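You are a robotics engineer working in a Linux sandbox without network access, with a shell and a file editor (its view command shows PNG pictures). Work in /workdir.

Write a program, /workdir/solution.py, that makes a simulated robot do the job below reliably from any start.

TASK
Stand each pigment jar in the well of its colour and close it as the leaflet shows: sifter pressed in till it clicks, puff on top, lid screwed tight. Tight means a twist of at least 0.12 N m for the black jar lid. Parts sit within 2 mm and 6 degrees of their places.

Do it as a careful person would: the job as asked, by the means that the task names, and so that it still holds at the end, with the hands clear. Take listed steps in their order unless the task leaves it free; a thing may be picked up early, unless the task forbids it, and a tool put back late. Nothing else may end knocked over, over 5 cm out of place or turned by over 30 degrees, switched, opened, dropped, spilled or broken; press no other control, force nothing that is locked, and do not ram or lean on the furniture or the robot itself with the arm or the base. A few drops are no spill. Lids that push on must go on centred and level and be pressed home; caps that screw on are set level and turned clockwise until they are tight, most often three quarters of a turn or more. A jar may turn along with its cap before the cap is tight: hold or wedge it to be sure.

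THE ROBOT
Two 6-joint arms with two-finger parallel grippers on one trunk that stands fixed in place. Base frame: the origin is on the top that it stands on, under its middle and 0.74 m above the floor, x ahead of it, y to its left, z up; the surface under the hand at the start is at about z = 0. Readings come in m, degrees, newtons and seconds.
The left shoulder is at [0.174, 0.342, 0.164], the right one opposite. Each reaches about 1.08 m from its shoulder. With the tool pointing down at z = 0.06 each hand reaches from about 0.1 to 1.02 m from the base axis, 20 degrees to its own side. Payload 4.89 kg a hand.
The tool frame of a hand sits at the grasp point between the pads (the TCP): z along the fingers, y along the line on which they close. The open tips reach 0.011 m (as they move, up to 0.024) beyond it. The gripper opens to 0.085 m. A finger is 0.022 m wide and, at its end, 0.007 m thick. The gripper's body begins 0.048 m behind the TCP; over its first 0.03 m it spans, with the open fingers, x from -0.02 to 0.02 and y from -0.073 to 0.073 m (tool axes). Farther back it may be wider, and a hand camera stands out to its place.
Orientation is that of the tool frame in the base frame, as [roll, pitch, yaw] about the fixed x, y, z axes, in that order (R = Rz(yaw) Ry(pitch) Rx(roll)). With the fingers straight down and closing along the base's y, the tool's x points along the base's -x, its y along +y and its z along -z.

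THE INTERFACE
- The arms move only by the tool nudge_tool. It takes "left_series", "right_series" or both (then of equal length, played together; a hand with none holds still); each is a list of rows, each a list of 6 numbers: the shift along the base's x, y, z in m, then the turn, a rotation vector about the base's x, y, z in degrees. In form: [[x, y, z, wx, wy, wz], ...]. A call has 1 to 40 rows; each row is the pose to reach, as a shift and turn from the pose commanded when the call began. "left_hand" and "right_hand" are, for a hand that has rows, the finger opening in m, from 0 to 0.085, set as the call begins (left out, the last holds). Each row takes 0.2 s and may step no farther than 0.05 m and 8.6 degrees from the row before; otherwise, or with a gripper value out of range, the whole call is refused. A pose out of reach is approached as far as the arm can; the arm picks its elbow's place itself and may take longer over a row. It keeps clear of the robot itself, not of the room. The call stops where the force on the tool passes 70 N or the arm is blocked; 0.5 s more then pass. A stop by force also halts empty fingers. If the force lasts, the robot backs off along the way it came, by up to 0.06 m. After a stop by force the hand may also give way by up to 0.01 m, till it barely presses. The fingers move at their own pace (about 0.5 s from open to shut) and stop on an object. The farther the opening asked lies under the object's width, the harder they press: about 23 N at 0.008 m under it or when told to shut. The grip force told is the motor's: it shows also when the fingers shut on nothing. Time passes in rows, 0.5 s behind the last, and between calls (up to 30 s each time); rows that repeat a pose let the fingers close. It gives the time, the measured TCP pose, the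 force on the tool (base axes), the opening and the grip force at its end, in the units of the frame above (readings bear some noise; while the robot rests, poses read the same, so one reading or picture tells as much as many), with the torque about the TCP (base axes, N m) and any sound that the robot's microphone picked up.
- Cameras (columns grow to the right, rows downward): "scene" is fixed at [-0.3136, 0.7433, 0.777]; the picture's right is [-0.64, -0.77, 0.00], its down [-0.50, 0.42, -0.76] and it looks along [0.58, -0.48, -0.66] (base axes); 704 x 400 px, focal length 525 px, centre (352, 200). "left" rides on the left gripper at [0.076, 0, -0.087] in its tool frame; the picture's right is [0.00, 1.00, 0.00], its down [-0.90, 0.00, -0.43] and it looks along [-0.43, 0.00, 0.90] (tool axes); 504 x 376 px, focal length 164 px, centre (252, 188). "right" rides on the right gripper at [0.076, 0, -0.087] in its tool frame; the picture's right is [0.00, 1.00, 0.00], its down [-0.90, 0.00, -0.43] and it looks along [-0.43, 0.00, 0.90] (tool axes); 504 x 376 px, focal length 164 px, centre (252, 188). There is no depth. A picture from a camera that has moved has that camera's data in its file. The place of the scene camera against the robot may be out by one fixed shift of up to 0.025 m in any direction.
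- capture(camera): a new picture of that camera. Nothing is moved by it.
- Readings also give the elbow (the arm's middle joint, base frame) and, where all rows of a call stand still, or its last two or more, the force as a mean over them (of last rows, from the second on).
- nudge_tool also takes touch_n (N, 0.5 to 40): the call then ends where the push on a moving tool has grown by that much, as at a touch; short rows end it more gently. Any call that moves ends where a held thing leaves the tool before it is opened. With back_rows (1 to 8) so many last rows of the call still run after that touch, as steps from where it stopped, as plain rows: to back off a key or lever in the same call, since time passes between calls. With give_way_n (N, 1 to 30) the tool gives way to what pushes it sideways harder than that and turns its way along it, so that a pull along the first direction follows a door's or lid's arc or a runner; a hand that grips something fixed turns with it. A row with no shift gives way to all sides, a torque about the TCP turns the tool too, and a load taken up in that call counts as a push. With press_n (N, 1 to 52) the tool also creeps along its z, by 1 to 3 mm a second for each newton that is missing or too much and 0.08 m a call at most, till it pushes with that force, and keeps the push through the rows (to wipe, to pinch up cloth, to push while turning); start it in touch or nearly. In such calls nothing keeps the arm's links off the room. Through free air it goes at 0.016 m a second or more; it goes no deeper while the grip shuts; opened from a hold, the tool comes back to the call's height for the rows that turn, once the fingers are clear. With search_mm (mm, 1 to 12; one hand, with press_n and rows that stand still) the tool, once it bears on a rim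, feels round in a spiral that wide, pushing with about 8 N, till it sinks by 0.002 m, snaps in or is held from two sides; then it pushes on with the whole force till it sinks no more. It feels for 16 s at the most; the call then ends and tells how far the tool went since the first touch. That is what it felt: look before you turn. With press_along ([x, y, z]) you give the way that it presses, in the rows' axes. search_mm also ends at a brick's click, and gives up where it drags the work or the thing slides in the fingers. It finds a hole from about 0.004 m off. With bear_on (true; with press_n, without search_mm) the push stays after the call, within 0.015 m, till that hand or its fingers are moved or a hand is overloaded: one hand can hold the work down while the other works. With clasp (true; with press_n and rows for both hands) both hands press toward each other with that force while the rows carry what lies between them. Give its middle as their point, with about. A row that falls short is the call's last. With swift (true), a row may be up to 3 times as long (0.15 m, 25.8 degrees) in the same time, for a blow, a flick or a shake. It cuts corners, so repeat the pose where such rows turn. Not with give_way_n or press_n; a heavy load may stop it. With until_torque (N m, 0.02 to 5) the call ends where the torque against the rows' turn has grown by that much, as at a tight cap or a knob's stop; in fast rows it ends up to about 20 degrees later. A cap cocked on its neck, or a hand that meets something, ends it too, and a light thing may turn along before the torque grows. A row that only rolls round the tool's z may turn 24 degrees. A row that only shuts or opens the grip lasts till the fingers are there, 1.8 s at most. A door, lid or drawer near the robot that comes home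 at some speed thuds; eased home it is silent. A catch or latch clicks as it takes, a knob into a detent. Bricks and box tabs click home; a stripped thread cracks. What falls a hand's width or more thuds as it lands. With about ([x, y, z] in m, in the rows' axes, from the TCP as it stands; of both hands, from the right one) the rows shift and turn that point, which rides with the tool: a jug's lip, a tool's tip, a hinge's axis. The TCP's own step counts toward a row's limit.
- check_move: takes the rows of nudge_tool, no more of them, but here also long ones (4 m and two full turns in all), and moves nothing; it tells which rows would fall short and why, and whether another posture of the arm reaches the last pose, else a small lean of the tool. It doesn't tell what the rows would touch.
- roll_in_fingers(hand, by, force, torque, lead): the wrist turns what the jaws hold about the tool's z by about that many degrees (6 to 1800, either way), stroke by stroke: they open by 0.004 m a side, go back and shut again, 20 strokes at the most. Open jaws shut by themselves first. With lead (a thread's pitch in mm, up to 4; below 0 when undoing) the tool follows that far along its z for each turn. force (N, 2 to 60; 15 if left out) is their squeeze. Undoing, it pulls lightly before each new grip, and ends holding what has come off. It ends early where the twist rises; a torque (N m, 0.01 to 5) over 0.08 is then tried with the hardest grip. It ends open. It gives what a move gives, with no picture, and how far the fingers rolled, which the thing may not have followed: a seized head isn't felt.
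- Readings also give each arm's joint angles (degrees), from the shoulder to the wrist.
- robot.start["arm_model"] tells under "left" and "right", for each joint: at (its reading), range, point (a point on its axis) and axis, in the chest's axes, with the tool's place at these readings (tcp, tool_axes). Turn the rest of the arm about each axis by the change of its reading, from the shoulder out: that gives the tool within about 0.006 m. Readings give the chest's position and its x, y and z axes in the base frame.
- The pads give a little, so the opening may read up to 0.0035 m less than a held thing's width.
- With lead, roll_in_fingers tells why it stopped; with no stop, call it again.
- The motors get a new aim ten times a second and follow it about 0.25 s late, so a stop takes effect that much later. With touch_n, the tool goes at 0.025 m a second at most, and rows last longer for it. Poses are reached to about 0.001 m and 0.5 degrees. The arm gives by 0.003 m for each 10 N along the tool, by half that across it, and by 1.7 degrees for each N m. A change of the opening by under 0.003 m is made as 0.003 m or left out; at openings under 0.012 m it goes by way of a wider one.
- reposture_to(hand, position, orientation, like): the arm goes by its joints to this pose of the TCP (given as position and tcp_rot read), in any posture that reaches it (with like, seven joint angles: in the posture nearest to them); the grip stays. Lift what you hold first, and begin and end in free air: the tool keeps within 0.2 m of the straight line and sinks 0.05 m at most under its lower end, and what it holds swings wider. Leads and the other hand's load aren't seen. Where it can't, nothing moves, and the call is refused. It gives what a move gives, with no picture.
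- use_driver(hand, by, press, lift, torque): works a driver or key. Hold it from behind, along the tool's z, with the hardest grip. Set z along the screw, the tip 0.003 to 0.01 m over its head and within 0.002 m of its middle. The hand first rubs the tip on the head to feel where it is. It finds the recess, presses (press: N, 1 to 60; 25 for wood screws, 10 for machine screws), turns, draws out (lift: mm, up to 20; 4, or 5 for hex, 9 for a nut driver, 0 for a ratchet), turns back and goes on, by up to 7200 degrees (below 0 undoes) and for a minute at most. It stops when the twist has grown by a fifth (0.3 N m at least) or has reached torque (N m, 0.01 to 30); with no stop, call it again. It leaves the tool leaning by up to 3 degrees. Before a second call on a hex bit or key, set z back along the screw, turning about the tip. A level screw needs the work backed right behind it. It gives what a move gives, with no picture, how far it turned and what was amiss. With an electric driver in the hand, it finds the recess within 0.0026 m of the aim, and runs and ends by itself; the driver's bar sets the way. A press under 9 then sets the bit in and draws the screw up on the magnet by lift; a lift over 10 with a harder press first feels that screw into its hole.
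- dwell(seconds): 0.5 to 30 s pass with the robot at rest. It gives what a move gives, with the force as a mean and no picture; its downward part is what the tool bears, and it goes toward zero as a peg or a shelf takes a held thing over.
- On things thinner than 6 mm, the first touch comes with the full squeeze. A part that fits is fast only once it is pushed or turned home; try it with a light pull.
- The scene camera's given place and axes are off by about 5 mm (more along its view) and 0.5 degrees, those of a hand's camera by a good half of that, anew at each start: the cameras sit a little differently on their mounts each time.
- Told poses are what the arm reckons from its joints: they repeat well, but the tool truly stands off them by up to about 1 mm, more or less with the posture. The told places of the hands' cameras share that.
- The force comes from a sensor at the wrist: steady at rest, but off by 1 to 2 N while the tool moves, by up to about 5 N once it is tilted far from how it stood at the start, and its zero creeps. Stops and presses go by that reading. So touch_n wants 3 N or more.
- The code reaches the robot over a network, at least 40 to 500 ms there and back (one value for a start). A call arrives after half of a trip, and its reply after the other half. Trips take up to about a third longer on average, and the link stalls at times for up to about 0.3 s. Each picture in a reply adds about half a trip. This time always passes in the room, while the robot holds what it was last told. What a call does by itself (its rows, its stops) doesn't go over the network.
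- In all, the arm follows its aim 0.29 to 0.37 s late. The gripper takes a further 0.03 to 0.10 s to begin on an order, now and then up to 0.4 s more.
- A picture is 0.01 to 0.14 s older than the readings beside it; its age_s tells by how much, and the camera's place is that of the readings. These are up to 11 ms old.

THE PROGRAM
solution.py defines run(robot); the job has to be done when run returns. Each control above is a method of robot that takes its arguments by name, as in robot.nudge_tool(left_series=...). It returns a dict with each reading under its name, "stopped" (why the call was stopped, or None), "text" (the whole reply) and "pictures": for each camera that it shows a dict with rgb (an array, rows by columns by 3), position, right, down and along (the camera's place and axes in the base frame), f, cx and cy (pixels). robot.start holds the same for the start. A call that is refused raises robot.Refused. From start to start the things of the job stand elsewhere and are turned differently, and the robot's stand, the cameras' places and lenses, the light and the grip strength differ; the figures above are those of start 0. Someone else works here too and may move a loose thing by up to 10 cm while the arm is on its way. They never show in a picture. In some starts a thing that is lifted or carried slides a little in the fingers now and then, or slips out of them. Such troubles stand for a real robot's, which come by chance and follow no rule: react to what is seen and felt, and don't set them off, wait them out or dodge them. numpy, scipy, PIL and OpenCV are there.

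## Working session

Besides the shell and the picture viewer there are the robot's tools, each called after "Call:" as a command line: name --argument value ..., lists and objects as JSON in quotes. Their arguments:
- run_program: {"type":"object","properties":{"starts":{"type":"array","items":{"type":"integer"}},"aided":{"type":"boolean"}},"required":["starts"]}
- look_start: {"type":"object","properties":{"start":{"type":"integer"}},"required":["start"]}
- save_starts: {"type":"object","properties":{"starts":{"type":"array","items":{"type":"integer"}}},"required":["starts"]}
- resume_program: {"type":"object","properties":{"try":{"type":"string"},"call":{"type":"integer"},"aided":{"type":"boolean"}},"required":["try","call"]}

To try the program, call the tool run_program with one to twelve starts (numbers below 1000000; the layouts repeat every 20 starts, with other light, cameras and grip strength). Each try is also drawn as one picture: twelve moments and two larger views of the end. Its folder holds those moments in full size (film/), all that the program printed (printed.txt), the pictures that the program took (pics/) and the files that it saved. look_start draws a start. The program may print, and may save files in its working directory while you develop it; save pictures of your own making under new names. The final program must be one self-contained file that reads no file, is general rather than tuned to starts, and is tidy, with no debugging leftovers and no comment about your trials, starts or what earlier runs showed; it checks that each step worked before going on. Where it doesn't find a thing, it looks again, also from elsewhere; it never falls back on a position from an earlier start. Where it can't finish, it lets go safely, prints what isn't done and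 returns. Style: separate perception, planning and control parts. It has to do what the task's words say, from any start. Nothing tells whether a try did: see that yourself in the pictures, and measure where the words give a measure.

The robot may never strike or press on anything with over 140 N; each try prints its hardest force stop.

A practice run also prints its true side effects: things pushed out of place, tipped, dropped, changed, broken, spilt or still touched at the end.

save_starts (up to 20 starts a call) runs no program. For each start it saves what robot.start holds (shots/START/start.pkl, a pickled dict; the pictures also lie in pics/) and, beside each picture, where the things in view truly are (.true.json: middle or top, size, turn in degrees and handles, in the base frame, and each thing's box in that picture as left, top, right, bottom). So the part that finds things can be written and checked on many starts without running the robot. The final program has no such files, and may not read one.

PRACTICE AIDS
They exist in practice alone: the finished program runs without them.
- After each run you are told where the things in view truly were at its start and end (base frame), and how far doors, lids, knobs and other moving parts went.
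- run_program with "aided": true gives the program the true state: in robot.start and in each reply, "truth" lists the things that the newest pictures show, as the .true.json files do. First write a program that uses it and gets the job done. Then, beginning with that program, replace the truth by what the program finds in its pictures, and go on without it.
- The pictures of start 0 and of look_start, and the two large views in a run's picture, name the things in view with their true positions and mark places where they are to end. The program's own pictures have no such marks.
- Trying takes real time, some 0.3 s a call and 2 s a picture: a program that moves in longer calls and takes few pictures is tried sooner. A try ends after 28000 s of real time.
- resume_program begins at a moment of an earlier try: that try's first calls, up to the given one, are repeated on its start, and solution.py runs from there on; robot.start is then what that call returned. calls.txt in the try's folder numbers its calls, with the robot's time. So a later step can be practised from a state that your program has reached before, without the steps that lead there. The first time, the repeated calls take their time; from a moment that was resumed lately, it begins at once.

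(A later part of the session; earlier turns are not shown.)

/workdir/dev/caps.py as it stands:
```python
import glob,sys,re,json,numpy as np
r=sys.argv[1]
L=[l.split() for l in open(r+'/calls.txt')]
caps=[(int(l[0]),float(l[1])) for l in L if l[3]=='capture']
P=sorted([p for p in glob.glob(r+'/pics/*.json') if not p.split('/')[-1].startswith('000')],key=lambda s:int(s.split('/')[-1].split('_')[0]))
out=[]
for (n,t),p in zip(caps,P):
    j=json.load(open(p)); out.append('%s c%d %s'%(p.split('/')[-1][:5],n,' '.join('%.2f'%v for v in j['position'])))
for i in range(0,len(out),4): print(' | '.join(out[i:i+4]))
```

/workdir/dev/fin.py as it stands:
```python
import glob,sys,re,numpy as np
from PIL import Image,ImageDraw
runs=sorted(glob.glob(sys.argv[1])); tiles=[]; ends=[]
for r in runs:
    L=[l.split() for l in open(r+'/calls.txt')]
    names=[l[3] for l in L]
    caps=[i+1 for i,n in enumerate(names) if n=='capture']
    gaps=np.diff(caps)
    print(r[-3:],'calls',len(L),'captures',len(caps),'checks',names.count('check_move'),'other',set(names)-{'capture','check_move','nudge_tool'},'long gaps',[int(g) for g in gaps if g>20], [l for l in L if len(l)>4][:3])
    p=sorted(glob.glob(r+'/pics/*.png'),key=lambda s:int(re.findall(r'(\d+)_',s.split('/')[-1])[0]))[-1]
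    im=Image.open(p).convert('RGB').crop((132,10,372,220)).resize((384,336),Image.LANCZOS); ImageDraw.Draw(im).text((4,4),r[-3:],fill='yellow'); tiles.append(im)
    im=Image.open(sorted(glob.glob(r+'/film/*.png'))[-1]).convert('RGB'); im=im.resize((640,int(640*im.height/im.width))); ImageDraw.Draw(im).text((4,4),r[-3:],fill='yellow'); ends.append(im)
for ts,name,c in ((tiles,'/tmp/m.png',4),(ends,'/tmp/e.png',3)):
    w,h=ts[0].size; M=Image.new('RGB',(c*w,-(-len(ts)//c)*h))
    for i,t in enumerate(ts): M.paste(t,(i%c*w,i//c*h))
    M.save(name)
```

Call:
run_program --starts '[210,211,212,213,214,215,216,217,218,219]' --aided false

```text
start 210: the program ran to its end; ended at 1301 s after 747 calls; force stops 0; side effects: none; picture: runs/022_start210/film.png
truly, at the start (base frame, m): jar block middle [0.221, 0.161, 0.01], turned 7.0 degrees; red pigment jar middle [0.331, 0.5, 0.018], turned -87.0 degrees; sponge puff middle [0.375, -0.024, 0.012], turned -84.0 degrees; yellow pigment jar middle [0.267, 0.534, 0.018], turned -87.0 degrees; sponge puff middle [0.383, -0.099, 0.012], turned -84.0 degrees; teal pigment jar middle [0.335, 0.425, 0.018], turned -87.0 degrees; sponge puff middle [0.391, -0.173, 0.012], turned -84.0 degrees; purple pigment jar middle [0.275, 0.385, 0.018], turned -87.0 degrees; sponge puff middle [0.441, -0.055, 0.012], turned -84.0 degrees; pink pigment jar middle [0.271, 0.46, 0.018], turned -87.0 degrees; sponge puff middle [0.449, -0.129, 0.012], turned -84.0 degrees; white sifter middle [0.397, 0.541, 0.009], turned -87.0 degrees; black jar lid middle [0.246, -0.038, 0.015], turned -84.0 degrees; white sifter middle [0.401, 0.466, 0.009], turned -87.0 degrees; black jar lid middle [0.254, -0.113, 0.015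], turned -84.0 degrees; white sifter middle [0.405, 0.391, 0.009], turned -87.0 degrees
truly, at the end (base frame, m): jar block middle [0.222, 0.161, 0.01], turned 7.0 degrees; red pigment jar middle [0.156, 0.185, 0.024], turned -85.0 degrees; yellow pigment jar middle [0.218, 0.192, 0.024], turned -85.0 degrees; teal pigment jar middle [0.279, 0.2, 0.024], turned -85.0 degrees; purple pigment jar middle [0.195, 0.127, 0.024], turned -175.0 degrees; pink pigment jar middle [0.256, 0.134, 0.024], turned -85.0 degrees; black jar lid middle [0.156, 0.185, 0.039], turned -71.0 degrees; black jar lid middle [0.279, 0.2, 0.039], turned -37.0 degrees; black jar lid middle [0.256, 0.134, 0.039], turned -55.0 degrees; black jar lid middle [0.218, 0.192, 0.039], turned -71.0 degrees; black jar lid middle [0.195, 0.127, 0.039], turned -70.0 degrees; folded peach t-shirt middle [0.355, 1.048, 0.031], turned -89.0 degrees; right pigment jar tray middle [0.345, -0.103, 0.007], turned -84.0 degrees
All five jars stand in their wells, closed tight.

start 211: the program ran to its end; ended at 1285 s after 739 calls; force stops 0; side effects: none; picture: runs/022_start211/film.png
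truly, at the start (base frame, m): jar block middle [0.327, 0.182, 0.01], turned 119.0 degrees; red pigment jar middle [0.313, 0.502, 0.018], turned -94.0 degrees; sponge puff middle [0.38, -0.027, 0.012], turned -90.0 degrees; yellow pigment jar middle [0.254, 0.544, 0.018], turned -94.0 degrees; sponge puff middle [0.379, -0.102, 0.012], turned -90.0 degrees; teal pigment jar middle [0.308, 0.427, 0.018], turned -94.0 degrees; sponge puff middle [0.379, -0.177, 0.012], turned -90.0 degrees; purple pigment jar middle [0.243, 0.394, 0.018], turned -94.0 degrees; sponge puff middle [0.442, -0.065, 0.012], turned -90.0 degrees; pink pigment jar middle [0.248, 0.469, 0.018], turned -94.0 degrees; sponge puff middle [0.441, -0.14, 0.012], turned -90.0 degrees; white sifter middle [0.383, 0.535, 0.009], turned -94.0 degrees; black jar lid middle [0.25, -0.026, 0.015], turned -90.0 degrees; white sifter middle [0.378, 0.46, 0.009], turned -94.0 degrees; black jar lid middle [0.249, -0.101, 0.015], turned -90.0 degrees; white sifter middle [0.373, 0.385, 0.009], turned -94.0 degrees
truly, at the end (base frame, m): jar block middle [0.328, 0.182, 0.01], turned 118.0 degrees; red pigment jar middle [0.33, 0.113, 0.024], turned 117.0 degrees; yellow pigment jar middle [0.3, 0.167, 0.024], turned 116.0 degrees; teal pigment jar middle [0.271, 0.222, 0.024], turned -63.0 degrees; purple pigment jar middle [0.37, 0.17, 0.024], turned -154.0 degrees; pink pigment jar middle [0.34, 0.224, 0.024], turned -64.0 degrees; black jar lid middle [0.33, 0.113, 0.039], turned -73.0 degrees; black jar lid middle [0.271, 0.222, 0.039], turned -47.0 degrees; black jar lid middle [0.34, 0.224, 0.039], turned -47.0 degrees; black jar lid middle [0.3, 0.167, 0.039], turned -77.0 degrees; black jar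 lid middle [0.37, 0.17, 0.039], turned -47.0 degrees; right pigment jar tray middle [0.341, -0.102, 0.007], turned -90.0 degrees
All five jars stand in their wells, closed tight.

start 212: the program ran to its end; ended at 1438 s after 741 calls; force stops 0; side effects: none; picture: runs/022_start212/film.png
truly, at the start (base frame, m): jar block middle [0.367, 0.171, 0.01], turned 38.0 degrees; red pigment jar middle [0.322, 0.525, 0.018], turned -96.0 degrees; sponge puff middle [0.382, -0.044, 0.012], turned -85.0 degrees; yellow pigment jar middle [0.264, 0.569, 0.018], turned -96.0 degrees; sponge puff middle [0.389, -0.119, 0.012], turned -85.0 degrees; teal pigment jar middle [0.313, 0.451, 0.018], turned -96.0 degrees; sponge puff middle [0.396, -0.194, 0.012], turned -85.0 degrees; purple pigment jar middle [0.248, 0.42, 0.018], turned -96.0 degrees; sponge puff middle [0.447, -0.076, 0.012], turned -85.0 degrees; pink pigment jar middle [0.256, 0.495, 0.018], turned -96.0 degrees; sponge puff middle [0.454, -0.151, 0.012], turned -85.0 degrees; white sifter middle [0.393, 0.555, 0.009], turned -96.0 degrees; black jar lid middle [0.253, -0.056, 0.015], turned -85.0 degrees; white sifter middle [0.385, 0.481, 0.009], turned -96.0 degrees; black jar lid middle [0.259, -0.131, 0.015], turned -85.0 degrees; white sifter middle [0.377, 0.406, 0.009], turned -96.0 degrees
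truly, at the end (base frame, m): jar block middle [0.367, 0.171, 0.01], turned 37.0 degrees; red pigment jar middle [0.299, 0.158, 0.024], turned 125.0 degrees; yellow pigment jar middle [0.348, 0.195, 0.024], turned 125.0 degrees; teal pigment jar middle [0.398, 0.233, 0.024], turned 125.0 degrees; purple pigment jar middle [0.361, 0.127, 0.024], turned -145.0 degrees; pink pigment jar middle [0.411, 0.165, 0.024], turned -145.0 degrees; black jar lid middle [0.299, 0.158, 0.039], turned -57.0 degrees; black jar lid middle [0.398, 0.233, 0.039], turned -37.0 degrees; black jar lid middle [0.411, 0.165, 0.039], turned -42.0 degrees; black jar lid middle [0.348, 0.195, 0.039], turned -58.0 degrees; black jar lid middle [0.361, 0.127, 0.039], turned -57.0 degrees; folded peach t-shirt middle [0.355, 1.048, 0.031], turned -89.0 degrees; right pigment jar tray middle [0.351, -0.122, 0.007], turned -85.0 degrees; folded peach t-shirt middle [0.358, 1.052, 0.01], turned -91.0 degrees
All five jars stand in their wells, closed tight.

start 213: the program ran to its end; ended at 1470 s after 774 calls; force stops 0; side effects: none; picture: runs/022_start213/film.png
truly, at the start (base frame, m): jar block middle [0.384, 0.186, 0.01], turned 142.0 degrees; red pigment jar middle [0.339, 0.503, 0.018], turned -91.0 degrees; sponge puff middle [0.384, -0.026, 0.012], turned -93.0 degrees; yellow pigment jar middle [0.278, 0.541, 0.018], turned -91.0 degrees; sponge puff middle [0.381, -0.101, 0.012], turned -93.0 degrees; teal pigment jar middle [0.338, 0.428, 0.018], turned -91.0 degrees; sponge puff middle [0.378, -0.176, 0.012], turned -93.0 degrees; purple pigment jar middle [0.276, 0.391, 0.018], turned -91.0 degrees; sponge puff middle [0.445, -0.066, 0.012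], turned -93.0 degrees; pink pigment jar middle [0.277, 0.466, 0.018], turned -91.0 degrees; sponge puff middle [0.441, -0.141, 0.012], turned -93.0 degrees; white sifter middle [0.408, 0.54, 0.009], turned -91.0 degrees; black jar lid middle [0.255, -0.02, 0.015], turned -93.0 degrees; white sifter middle [0.407, 0.465, 0.009], turned -91.0 degrees; black jar lid middle [0.251, -0.095, 0.015], turned -93.0 degrees; white sifter middle [0.406, 0.39, 0.009], turned -91.0 degrees
truly, at the end (base frame, m): jar block middle [0.384, 0.186, 0.01], turned 142.0 degrees; red pigment jar middle [0.414, 0.123, 0.024], turned -130.0 degrees; yellow pigment jar middle [0.365, 0.161, 0.024], turned 140.0 degrees; teal pigment jar middle [0.316, 0.199, 0.024], turned -130.0 degrees; purple pigment jar middle [0.427, 0.191, 0.024], turned -130.0 degrees; pink pigment jar middle [0.378, 0.229, 0.024], turned -130.0 degrees; black jar lid middle [0.365, 0.161, 0.039], turned -65.0 degrees; black jar lid middle [0.316, 0.199, 0.039], turned -50.0 degrees; black jar lid middle [0.378, 0.229, 0.039], turned -4.0 degrees; black jar lid middle [0.414, 0.123, 0.039], turned -80.0 degrees; black jar lid middle [0.427, 0.191, 0.039], turned -50.0 degrees; right pigment jar tray middle [0.343, -0.099, 0.007], turned -93.0 degrees
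All five jars stand in their wells, closed tight.

start 214: the program ran to its end; ended at 1348 s after 751 calls; force stops 0; side effects: none; picture: runs/022_start214/film.png
truly, at the start (base frame, m): jar block middle [0.208, 0.072, 0.01], turned 104.0 degrees; red pigment jar middle [0.262, 0.393, 0.018], turned -91.0 degrees; sponge puff middle [0.35, -0.138, 0.012], turned -93.0 degrees; sponge puff middle [0.346, -0.213, 0.012], turned -93.0 degrees; teal pigment jar middle [0.26, 0.318, 0.018], turned -91.0 degrees; sponge puff middle [0.342, -0.288, 0.012], turned -93.0 degrees; purple pigment jar middle [0.198, 0.282, 0.018], turned -91.0 degrees; sponge puff middle [0.41, -0.179, 0.012], turned -93.0 degrees; pink pigment jar middle [0.199, 0.357, 0.018], turned -91.0 degrees; sponge puff middle [0.406, -0.253, 0.012], turned -93.0 degrees; white sifter middle [0.33, 0.43, 0.009], turned -91.0 degrees; black jar lid middle [0.22, -0.131, 0.015], turned -93.0 degrees; white sifter middle [0.329, 0.355, 0.009], turned -91.0 degrees; black jar lid middle [0.216, -0.206, 0.015], turned -93.0 degrees; white sifter middle [0.328, 0.28, 0.009], turned -91.0 degrees; black jar lid middle [0.212, -0.281, 0.015], turned -93.0 degrees
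truly, at the end (base frame, m): jar block middle [0.208, 0.072, 0.01], turned 104.0 degrees; red pigment jar middle [0.193, 0.004, 0.024], turned -168.0 degrees; sponge puff middle [0.193, 0.004, 0.043], turned -114.0 degrees; yellow pigment jar middle [0.178, 0.065, 0.024], turned -168.0 degrees; sponge puff middle [0.179, 0.065, 0.043], turned -79.0 degrees; teal pigment jar middle [0.164, 0.125, 0.024], turned -168.0 degrees; sponge puff middle [0.231, 0.109, 0.043], turned -41.0 degrees; purple pigment jar middle [0.246, 0.049, 0.024], turned -168.0 degrees; sponge puff middle [0.163, 0.124, 0.043], turned -98.0 degrees; pink pigment jar middle [0.231, 0.109, 0.024], turned -168.0 degrees; white sifter middle [0.231, 0.109, 0.038], turned -168.0 degrees; black jar lid middle [0.193, 0.004, 0.039], turned -65.0 degrees; white sifter middle [0.178, 0.065, 0.038], turned -152.0 degrees; black jar lid middle [0.246, 0.049, 0.039], turned -65.0 degrees; white sifter middle [0.193, 0.004, 0.038], turned -153.0 degrees; black jar lid middle [0.231, 0.109, 0.039], turned -65.0 degrees
All five jars stand in their wells, closed tight.

start 215: the program ran to its end; ended at 1478 s after 777 calls; force stops 0; side effects: none; picture: runs/022_start215/film.png
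truly, at the start (base frame, m): jar block middle [0.312, 0.18, 0.01], turned -10.0 degrees; red pigment jar middle [0.327, 0.498, 0.018], turned -90.0 degrees; sponge puff middle [0.373, -0.026, 0.012], turned -87.0 degrees; yellow pigment jar middle [0.265, 0.535, 0.018], turned -90.0 degrees; sponge puff middle [0.377, -0.101, 0.012], turned -87.0 degrees; teal pigment jar middle [0.327, 0.423, 0.018], turned -90.0 degrees; sponge puff middle [0.381, -0.176, 0.012], turned -87.0 degrees; purple pigment jar middle [0.265, 0.385, 0.018], turned -90.0 degrees; sponge puff middle [0.437, -0.06, 0.012], turned -87.0 degrees; pink pigment jar middle [0.265, 0.46, 0.018], turned -90.0 degrees; sponge puff middle [0.441, -0.135, 0.012], turned -87.0 degrees; white sifter middle [0.395, 0.535, 0.009], turned -90.0 degrees; black jar lid middle [0.243, -0.032, 0.015], turned -87.0 degrees; white sifter middle [0.395, 0.46, 0.009], turned -90.0 degrees; black jar lid middle [0.247, -0.107, 0.015], turned -87.0 degrees; white sifter middle [0.395, 0.385, 0.009], turned -90.0 degrees
truly, at the end (base frame, m): jar block middle [0.312, 0.18, 0.01], turned -10.0 degrees; red pigment jar middle [0.257, 0.221, 0.024], turned -102.0 degrees; yellow pigment jar middle [0.318, 0.21, 0.024], turned -102.0 degrees; teal pigment jar middle [0.379, 0.2, 0.024], turned -102.0 degrees; purple pigment jar middle [0.276, 0.155, 0.024], turned -102.0 degrees; pink pigment jar middle [0.338, 0.144, 0.024], turned -102.0 degrees; black jar lid middle [0.257, 0.221, 0.039], turned -59.0 degrees; black jar lid middle [0.379, 0.2, 0.039], turned -44.0 degrees; black jar lid middle [0.338, 0.144, 0.039], turned -54.0 degrees; black jar lid middle [0.318, 0.21, 0.039], turned -60.0 degrees;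 black jar lid middle [0.276, 0.155, 0.039], turned -59.0 degrees; folded peach t-shirt middle [0.355, 1.048, 0.031], turned -89.0 degrees; folded peach t-shirt middle [0.358, 1.052, 0.01], turned -91.0 degrees; right pigment jar tray middle [0.339, -0.102, 0.007], turned -87.0 degrees
All five jars stand in their wells, closed tight.

start 216: the program ran to its end; ended at 1258 s after 741 calls; force stops 0; side effects: none; picture: runs/022_start216/film.png
truly, at the start (base frame, m): jar block middle [0.285, 0.191, 0.01], turned 62.0 degrees; red pigment jar middle [0.336, 0.515, 0.018], turned -90.0 degrees; sponge puff middle [0.388, -0.033, 0.012], turned -96.0 degrees; yellow pigment jar middle [0.275, 0.552, 0.018], turned -90.0 degrees; sponge puff middle [0.38, -0.108, 0.012], turned -96.0 degrees; teal pigment jar middle [0.336, 0.44, 0.018], turned -90.0 degrees; sponge puff middle [0.371, -0.182, 0.012], turned -96.0 degrees; purple pigment jar middle [0.274, 0.402, 0.018], turned -90.0 degrees; sponge puff middle [0.446, -0.077, 0.012], turned -96.0 degrees; pink pigment jar middle [0.274, 0.477, 0.018], turned -90.0 degrees; sponge puff middle [0.437, -0.152, 0.012], turned -96.0 degrees; white sifter middle [0.405, 0.552, 0.009], turned -90.0 degrees; black jar lid middle [0.259, -0.018, 0.015], turned -96.0 degrees; white sifter middle [0.404, 0.477, 0.009], turned -90.0 degrees; black jar lid middle [0.251, -0.093, 0.015], turned -96.0 degrees; white sifter middle [0.404, 0.402, 0.009], turned -90.0 degrees
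truly, at the end (base frame, m): jar block middle [0.285, 0.191, 0.01], turned 62.0 degrees; red pigment jar middle [0.229, 0.151, 0.024], turned 150.0 degrees; yellow pigment jar middle [0.258, 0.206, 0.024], turned 150.0 degrees; teal pigment jar middle [0.287, 0.26, 0.024], turned -120.0 degrees; purple pigment jar middle [0.298, 0.149, 0.024], turned -120.0 degrees; pink pigment jar middle [0.327, 0.204, 0.024], turned -120.0 degrees; black jar lid middle [0.229, 0.151, 0.039], turned -84.0 degrees; black jar lid middle [0.287, 0.26, 0.039], turned -38.0 degrees; black jar lid middle [0.327, 0.204, 0.039], turned -54.0 degrees; black jar lid middle [0.258, 0.206, 0.039], turned -68.0 degrees; black jar lid middle [0.298, 0.149, 0.039], turned -69.0 degrees; right pigment jar tray middle [0.342, -0.103, 0.007], turned -96.0 degrees
All five jars stand in their wells, closed tight.

start 217: the program ran to its end; ended at 1310 s after 752 calls; force stops 0; side effects: none; picture: runs/022_start217/film.png
truly, at the start (base frame, m): jar block middle [0.288, 0.169, 0.01], turned -39.0 degrees; red pigment jar middle [0.32, 0.514, 0.018], turned -90.0 degrees; sponge puff middle [0.398, -0.036, 0.012], turned -90.0 degrees; yellow pigment jar middle [0.258, 0.552, 0.018], turned -90.0 degrees; sponge puff middle [0.398, -0.111, 0.012], turned -90.0 degrees; teal pigment jar middle [0.32, 0.439, 0.018], turned -90.0 degrees; sponge puff middle [0.398, -0.186, 0.012], turned -90.0 degrees; purple pigment jar middle [0.258, 0.402, 0.018], turned -90.0 degrees; sponge puff middle [0.46, -0.074, 0.012], turned -90.0 degrees; pink pigment jar middle [0.258, 0.477, 0.018], turned -90.0 degrees; sponge puff middle [0.46, -0.149, 0.012], turned -90.0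 degrees; white sifter middle [0.388, 0.552, 0.009], turned -90.0 degrees; black jar lid middle [0.268, -0.036, 0.015], turned -90.0 degrees; white sifter middle [0.388, 0.477, 0.009], turned -90.0 degrees; black jar lid middle [0.268, -0.111, 0.015], turned -90.0 degrees; white sifter middle [0.388, 0.402, 0.009], turned -90.0 degrees
truly, at the end (base frame, m): jar block middle [0.288, 0.168, 0.01], turned -39.0 degrees; red pigment jar middle [0.26, 0.232, 0.024], turned 139.0 degrees; yellow pigment jar middle [0.308, 0.192, 0.024], turned 139.0 degrees; teal pigment jar middle [0.356, 0.153, 0.024], turned -131.0 degrees; purple pigment jar middle [0.244, 0.164, 0.024], turned -131.0 degrees; pink pigment jar middle [0.292, 0.125, 0.024], turned -131.0 degrees; black jar lid middle [0.26, 0.232, 0.039], turned -62.0 degrees; black jar lid middle [0.356, 0.153, 0.039], turned -47.0 degrees; black jar lid middle [0.292, 0.125, 0.039], turned -63.0 degrees; black jar lid middle [0.308, 0.192, 0.039], turned -62.0 degrees; black jar lid middle [0.244, 0.164, 0.039], turned -77.0 degrees; right pigment jar tray middle [0.36, -0.111, 0.007], turned -90.0 degrees
All five jars stand in their wells, closed tight.

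start 218: the program ran to its end; ended at 1404 s after 784 calls; force stops 0; side effects: none; picture: runs/022_start218/film.png
truly, at the start (base frame, m): jar block middle [0.258, 0.189, 0.01], turned 162.0 degrees; red pigment jar middle [0.31, 0.494, 0.018], turned -92.0 degrees; sponge puff middle [0.402, -0.049, 0.012], turned -89.0 degrees; yellow pigment jar middle [0.249, 0.533, 0.018], turned -92.0 degrees; sponge puff middle [0.403, -0.124, 0.012], turned -89.0 degrees; teal pigment jar middle [0.308, 0.419, 0.018], turned -92.0 degrees; sponge puff middle [0.404, -0.199, 0.012], turned -89.0 degrees; purple pigment jar middle [0.245, 0.383, 0.018], turned -92.0 degrees; sponge puff middle [0.464, -0.086, 0.012], turned -89.0 degrees; pink pigment jar middle [0.247, 0.458, 0.018], turned -92.0 degrees; sponge puff middle [0.465, -0.161, 0.012], turned -89.0 degrees; white sifter middle [0.379, 0.529, 0.009], turned -92.0 degrees; black jar lid middle [0.272, -0.05, 0.015], turned -89.0 degrees; white sifter middle [0.377, 0.454, 0.009], turned -92.0 degrees; black jar lid middle [0.273, -0.125, 0.015], turned -89.0 degrees; white sifter middle [0.375, 0.379, 0.009], turned -92.0 degrees
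truly, at the end (base frame, m): jar block middle [0.182, 0.194, 0.01], turned 169.0 degrees; red pigment jar middle [0.237, 0.152, 0.024], turned 167.0 degrees; yellow pigment jar middle [0.176, 0.164, 0.024], turned -103.0 degrees; teal pigment jar middle [0.116, 0.175, 0.024], turned -103.0 degrees; purple pigment jar middle [0.219, 0.219, 0.024], turned -103.0 degrees; pink pigment jar middle [0.158, 0.231, 0.024], turned -103.0 degrees; white sifter middle [0.219, 0.219, 0.038], turned -154.0 degrees; white sifter middle [0.176, 0.164, 0.038], turned -154.0 degrees; black jar lid middle [0.116, 0.175, 0.039], turned -46.0 degrees; white sifter middle [0.237, 0.152, 0.038], turned -136.0 degrees; white sifter middle [0.158, 0.231, 0.038], turned 145.0 degrees; black jar lid middle [0.176, 0.164, 0.039], turned -59.0 degrees; white sifter middle [0.116, 0.175, 0.038], turned -139.0 degrees; folded peach t-shirt middle [0.355, 1.048, 0.031], turned -89.0 degrees; right pigment jar tray middle [0.365, -0.124, 0.007], turned -89.0 degrees; folded peach t-shirt middle [0.358, 1.052, 0.01], turned -91.0 degrees
All five jars stand in their wells, closed tight.

start 219: the program ran to its end; ended at 1396 s after 782 calls; force stops 0; side effects: none; picture: runs/022_start219/film.png
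truly, at the start (base frame, m): jar block middle [0.288, 0.1, 0.01], turned -159.0 degrees; red pigment jar middle [0.314, 0.399, 0.018], turned -87.0 degrees; sponge puff middle [0.384, -0.126, 0.012], turned -94.0 degrees; yellow pigment jar middle [0.25, 0.433, 0.018], turned -87.0 degrees; sponge puff middle [0.379, -0.2, 0.012], turned -94.0 degrees; teal pigment jar middle [0.318, 0.324, 0.018], turned -87.0 degrees; sponge puff middle [0.373, -0.275, 0.012], turned -94.0 degrees; purple pigment jar middle [0.258, 0.284, 0.018], turned -87.0 degrees; sponge puff middle [0.443, -0.168, 0.012], turned -94.0 degrees; pink pigment jar middle [0.254, 0.358, 0.018], turned -87.0 degrees; sponge puff middle [0.438, -0.242, 0.012], turned -94.0 degrees; white sifter middle [0.38, 0.44, 0.009], turned -87.0 degrees; black jar lid middle [0.255, -0.116, 0.015], turned -94.0 degrees; white sifter middle [0.384, 0.365, 0.009], turned -87.0 degrees; black jar lid middle [0.249, -0.191, 0.015], turned -94.0 degrees; white sifter middle [0.388, 0.29, 0.009], turned -87.0 degrees
truly, at the end (base frame, m): jar block middle [0.288, 0.1, 0.01], turned -159.0 degrees; red pigment jar middle [0.357, 0.093, 0.024], turned -161.0 degrees; sponge puff middle [0.357, 0.094, 0.043], turned -82.0 degrees; yellow pigment jar middle [0.299, 0.071, 0.024], turned -161.0 degrees; sponge puff middle [0.241, 0.048, 0.043], turned -97.0 degrees; teal pigment jar middle [0.241, 0.049, 0.024], turned -161.0 degrees; sponge puff middle [0.248, 0.117, 0.043], turned -39.0 degrees; purple pigment jar middle [0.306, 0.14, 0.024], turned -161.0 degrees; sponge puff middle [0.299, 0.072, 0.043], turned -22.0 degrees; pink pigment jar middle [0.248, 0.118, 0.024], turned -71.0 degrees; white sifter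 middle [0.248, 0.118, 0.038], turned -149.0 degrees; black jar lid middle [0.357, 0.093, 0.039], turned -81.0 degrees; white sifter middle [0.241, 0.049, 0.038], turned -134.0 degrees; black jar lid middle [0.306, 0.14, 0.039], turned -66.0 degrees; white sifter middle [0.357, 0.093, 0.038], turned -119.0 degrees; black jar lid middle [0.248, 0.118, 0.039], turned -36.0 degrees
All five jars stand in their wells, closed tight.
```

```bash
cd /workdir; cp -r src keep/src_022; cp solution.py keep/solution_022.py; python dev/fin.py 'runs/022_*'; for s in 213 218; do echo $s; python dev/caps.py runs/022_start$s; done
```

```text
210 calls 747 captures 117 checks 125 other set() long gaps [42, 41, 38, 38, 40] []
211 calls 739 captures 113 checks 121 other set() long gaps [38, 40, 42, 41, 41] []
212 calls 741 captures 113 checks 123 other set() long gaps [44, 40, 36, 43, 41] []
213 calls 774 captures 119 checks 128 other set() long gaps [42, 43, 42, 42, 42] []
214 calls 751 captures 114 checks 126 other set() long gaps [42, 41, 40, 41, 41] []
215 calls 777 captures 123 checks 131 other set() long gaps [42, 42, 42, 44, 36] []
216 calls 741 captures 114 checks 122 other set() long gaps [42, 41, 40, 39, 42] []
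217 calls 752 captures 114 checks 122 other set() long gaps [42, 43, 44, 40, 42] []
218 calls 784 captures 123 checks 139 other set() long gaps [41, 42, 41, 43, 41] []
219 calls 782 captures 120 checks 129 other set() long gaps [43, 41, 43, 41, 41] []
213
011_r c8 0.30 0.16 0.26 | 015_r c11 0.40 0.16 0.22 | 018_r c14 0.40 0.16 0.17 | 022_r c17 0.31 0.19 0.17
025_r c20 0.36 0.16 0.22 | 029_r c23 0.40 0.12 0.17 | 032_r c26 0.34 0.20 0.17 | 036_r c29 0.34 0.20 0.22
039_r c31 0.32 -0.13 0.26 | 046_l c36 0.31 0.19 0.26 | 050_l c39 0.36 0.15 0.22 | 054_l c42 0.36 0.15 0.17
057_l c45 0.36 0.26 0.17 | 061_l c48 0.34 0.20 0.22 | 064_l c51 0.32 0.14 0.17 | 068_l c54 0.38 0.23 0.17
072_l c57 0.38 0.23 0.22 | 075_l c59 0.32 0.46 0.26 | 080_l c63 0.34 0.50 0.17 | 082_l c65 0.26 0.50 0.15
091_l c72 0.41 0.12 0.17 | 100_l c80 0.41 0.12 0.17 | 105_l c84 0.33 0.43 0.26 | 109_l c88 0.28 0.54 0.18
112_l c90 0.28 0.46 0.15 | 120_l c97 0.36 0.16 0.18 | 128_l c104 0.36 0.16 0.17 | 133_l c109 0.34 0.43 0.18
136_l c111 0.26 0.43 0.15 | 144_l c118 0.31 0.20 0.18 | 152_l c125 0.32 0.20 0.17 | 156_l c129 0.32 0.46 0.26
161_l c133 0.28 0.39 0.19 | 163_l c135 0.22 0.39 0.17 | 171_l c142 0.43 0.19 0.19 | 178_l c149 0.43 0.19 0.18
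184_l c154 0.28 0.47 0.19 | 186_l c156 0.22 0.47 0.17 | 194_l c163 0.38 0.23 0.19 | 202_l c170 0.38 0.23 0.18
206_l c174 0.41 0.39 0.17 | 208_l c176 0.33 0.37 0.15 | 218_l c185 0.41 0.39 0.17 | 224_l c191 0.47 0.43 0.17
226_l c193 0.43 0.36 0.15 | 234_l c200 0.41 0.12 0.17 | 242_l c207 0.41 0.12 0.17 | 246_l c211 0.41 0.12 0.17
254_l c219 0.41 0.47 0.18 | 256_l c221 0.34 0.43 0.15 | 264_l c228 0.36 0.16 0.18 | 272_l c235 0.36 0.16 0.18
276_l c239 0.36 0.16 0.18 | 284_l c247 0.47 0.50 0.18 | 286_l c249 0.40 0.46 0.15 | 294_l c256 0.32 0.20 0.18
301_l c263 0.32 0.20 0.18 | 305_l c267 0.32 0.20 0.18 | 314_l c275 0.41 0.54 0.18 | 316_l c277 0.35 0.49 0.15
324_l c284 0.43 0.19 0.18 | 331_l c291 0.43 0.19 0.18 | 335_l c295 0.43 0.19 0.18 | 343_l c302 0.33 0.49 0.26
347_l c306 0.35 0.36 0.18 | 349_l c308 0.27 0.34 0.15 | 356_l c315 0.38 0.23 0.18 | 364_l c322 0.38 0.23 0.18
368_l c326 0.38 0.23 0.18 | 376_l c334 0.44 -0.07 0.18 | 378_l c336 0.39 -0.01 0.15 | 386_l c343 0.41 0.12 0.18
393_l c350 0.41 0.12 0.18 | 398_l c355 0.38 -0.10 0.18 | 400_l c357 0.33 -0.05 0.15 | 408_l c364 0.36 0.16 0.18
416_l c372 0.36 0.16 0.19 | 420_l c376 0.38 -0.03 0.18 | 422_l c378 0.33 0.03 0.15 | 430_l c385 0.32 0.20 0.19
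437_l c392 0.32 0.20 0.19 | 441_l c396 0.44 -0.14 0.19 | 443_l c398 0.39 -0.09 0.15 | 451_l c405 0.43 0.19 0.19
458_l c412 0.43 0.19 0.19 | 462_l c416 0.38 -0.18 0.18 | 464_l c418 0.32 -0.12 0.15 | 472_l c425 0.38 0.23 0.18
480_l c433 0.38 0.23 0.18 | 485_l c438 0.32 -0.06 0.19 | 487_l c440 0.26 -0.01 0.15 | 494_l c447 0.41 0.12 0.19
502_l c454 0.41 0.12 0.19 | 506_l c458 0.41 0.12 0.19 | 550_l c500 0.41 0.12 0.19 | 555_l c505 0.25 -0.02 0.19
557_l c507 0.20 0.03 0.15 | 564_l c514 0.37 0.16 0.19 | 571_l c521 0.36 0.16 0.19 | 576_l c525 0.36 0.16 0.19
620_l c568 0.36 0.16 0.19 | 625_l c573 0.25 -0.10 0.19 | 627_l c575 0.21 -0.03 0.15 | 635_l c582 0.32 0.20 0.19
642_l c589 0.32 0.20 0.19 | 646_l c593 0.32 0.20 0.19 | 690_l c635 0.32 0.20 0.19 | 695_l c640 0.31 -0.14 0.19
697_l c642 0.27 -0.07 0.15 | 704_l c649 0.43 0.19 0.19 | 711_l c656 0.43 0.19 0.19 | 715_l c660 0.43 0.19 0.19
759_l c702 0.43 0.19 0.19 | 764_l c707 0.25 -0.17 0.19 | 766_l c709 0.27 -0.10 0.15 | 773_l c716 0.38 0.23 0.19
780_l c723 0.38 0.23 0.19 | 784_l c727 0.38 0.23 0.19 | 827_l c769 0.38 0.23 0.18
218
011_r c8 0.30 0.16 0.26 | 015_r c11 0.29 0.16 0.22 | 018_r c14 0.29 0.16 0.17 | 022_r c17 0.19 0.19 0.17
025_r c20 0.24 0.16 0.22 | 029_r c23 0.29 0.13 0.17 | 032_r c26 0.22 0.20 0.17 | 036_r c29 0.22 0.20 0.22
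040_r c32 0.31 0.19 0.26 | 045_r c35 0.22 0.17 0.22 | 048_r c38 0.22 0.17 0.17 | 052_r c41 0.11 0.18 0.17
055_r c44 0.17 0.16 0.22 | 059_r c47 0.22 0.14 0.17 | 062_r c50 0.14 0.20 0.17 | 066_r c53 0.14 0.20 0.22
069_r c55 0.32 -0.13 0.26 | 076_l c60 0.31 0.13 0.26 | 079_l c63 0.15 0.16 0.22 | 083_l c66 0.15 0.17 0.17
086_l c69 0.18 0.27 0.17 | 089_l c72 0.15 0.21 0.22 | 093_l c75 0.12 0.16 0.17 | 096_l c78 0.19 0.23 0.17
099_l c81 0.19 0.23 0.22 | 102_l c83 0.32 0.46 0.26 | 106_l c87 0.31 0.49 0.17 | 109_l c89 0.31 0.42 0.15
117_l c96 0.24 0.15 0.17 | 125_l c103 0.24 0.15 0.17 | 130_l c108 0.25 0.53 0.19 | 133_l c110 0.19 0.54 0.17
141_l c117 0.18 0.16 0.19 | 149_l c124 0.18 0.16 0.18 | 154_l c129 0.31 0.42 0.18 | 156_l c131 0.23 0.42 0.15
164_l c138 0.12 0.18 0.18 | 172_l c145 0.12 0.18 0.17 | 176_l c149 0.32 0.46 0.26 | 181_l c153 0.27 0.38 0.19
183_l c155 0.20 0.38 0.17 | 191_l c162 0.22 0.22 0.19 | 198_l c169 0.22 0.22 0.19 | 204_l c174 0.27 0.46 0.19
206_l c176 0.20 0.46 0.17 | 213_l c183 0.16 0.23 0.19 | 221_l c190 0.16 0.23 0.19 | 225_l c194 0.38 0.38 0.17
227_l c196 0.30 0.36 0.15 | 235_l c203 0.24 0.15 0.17 | 243_l c210 0.24 0.15 0.17 | 247_l c214 0.24 0.15 0.17
256_l c222 0.38 0.45 0.18 | 258_l c224 0.31 0.42 0.15 | 265_l c231 0.18 0.16 0.18 | 273_l c238 0.18 0.16 0.18
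277_l c242 0.18 0.16 0.18 | 285_l c250 0.39 0.34 0.18 | 288_l c252 0.36 0.41 0.15 | 295_l c259 0.12 0.18 0.18
303_l c266 0.12 0.18 0.18 | 307_l c270 0.12 0.18 0.18 | 315_l c278 0.38 0.53 0.18 | 317_l c280 0.33 0.48 0.15
325_l c287 0.22 0.22 0.18 | 332_l c294 0.22 0.22 0.18 | 336_l c298 0.22 0.22 0.18 | 345_l c306 0.44 0.52 0.19
347_l c308 0.44 0.43 0.16 | 354_l c315 0.16 0.23 0.19 | 362_l c322 0.16 0.23 0.19 | 370_r c330 0.15 0.21 0.18
379_r c338 0.40 -0.05 0.18 | 381_r c340 0.36 -0.12 0.15 | 388_r c347 0.24 0.15 0.18 | 396_r c354 0.24 0.15 0.18
401_r c359 0.39 -0.02 0.18 | 403_r c361 0.39 -0.09 0.15 | 410_r c368 0.18 0.16 0.18 | 418_r c375 0.18 0.16 0.19
422_r c379 0.40 -0.12 0.18 | 424_r c381 0.38 -0.20 0.15 | 431_r c388 0.11 0.18 0.19 | 439_r c395 0.12 0.18 0.19
443_r c399 0.46 -0.25 0.18 | 445_r c401 0.40 -0.20 0.15 | 452_r c408 0.22 0.22 0.18 | 461_r c416 0.22 0.22 0.19
465_r c420 0.40 -0.20 0.18 | 467_r c422 0.33 -0.20 0.15 | 476_r c431 0.15 0.21 0.18 | 486_r c440 0.15 0.21 0.19
491_r c445 0.27 -0.05 0.19 | 493_r c447 0.22 -0.10 0.15 | 500_r c454 0.24 0.15 0.19 | 507_r c461 0.24 0.15 0.19
512_r c465 0.24 0.15 0.19 | 554_r c506 0.24 0.15 0.19 | 560_r c511 0.33 -0.09 0.19 | 562_r c513 0.27 -0.13 0.15
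569_r c520 0.18 0.16 0.19 | 576_r c527 0.18 0.16 0.19 | 580_r c531 0.18 0.16 0.19 | 624_r c573 0.18 0.16 0.19
629_r c578 0.27 -0.12 0.19 | 631_r c580 0.21 -0.16 0.15 | 638_r c587 0.12 0.18 0.19 | 646_r c594 0.12 0.18 0.19
650_r c598 0.12 0.18 0.19 | 692_r c639 0.12 0.17 0.19 | 697_r c644 0.34 -0.16 0.19 | 699_r c646 0.27 -0.20 0.15
706_r c653 0.22 0.22 0.19 | 714_r c660 0.22 0.22 0.18 | 718_r c664 0.22 0.22 0.18 | 762_r c707 0.22 0.22 0.19
766_r c711 0.33 -0.10 0.26 | 770_r c715 0.27 -0.20 0.19 | 772_r c717 0.20 -0.22 0.15 | 781_r c725 0.15 0.21 0.19
790_r c734 0.15 0.21 0.19 | 795_r c739 0.15 0.21 0.19 | 837_r c780 0.16 0.23 0.19
```

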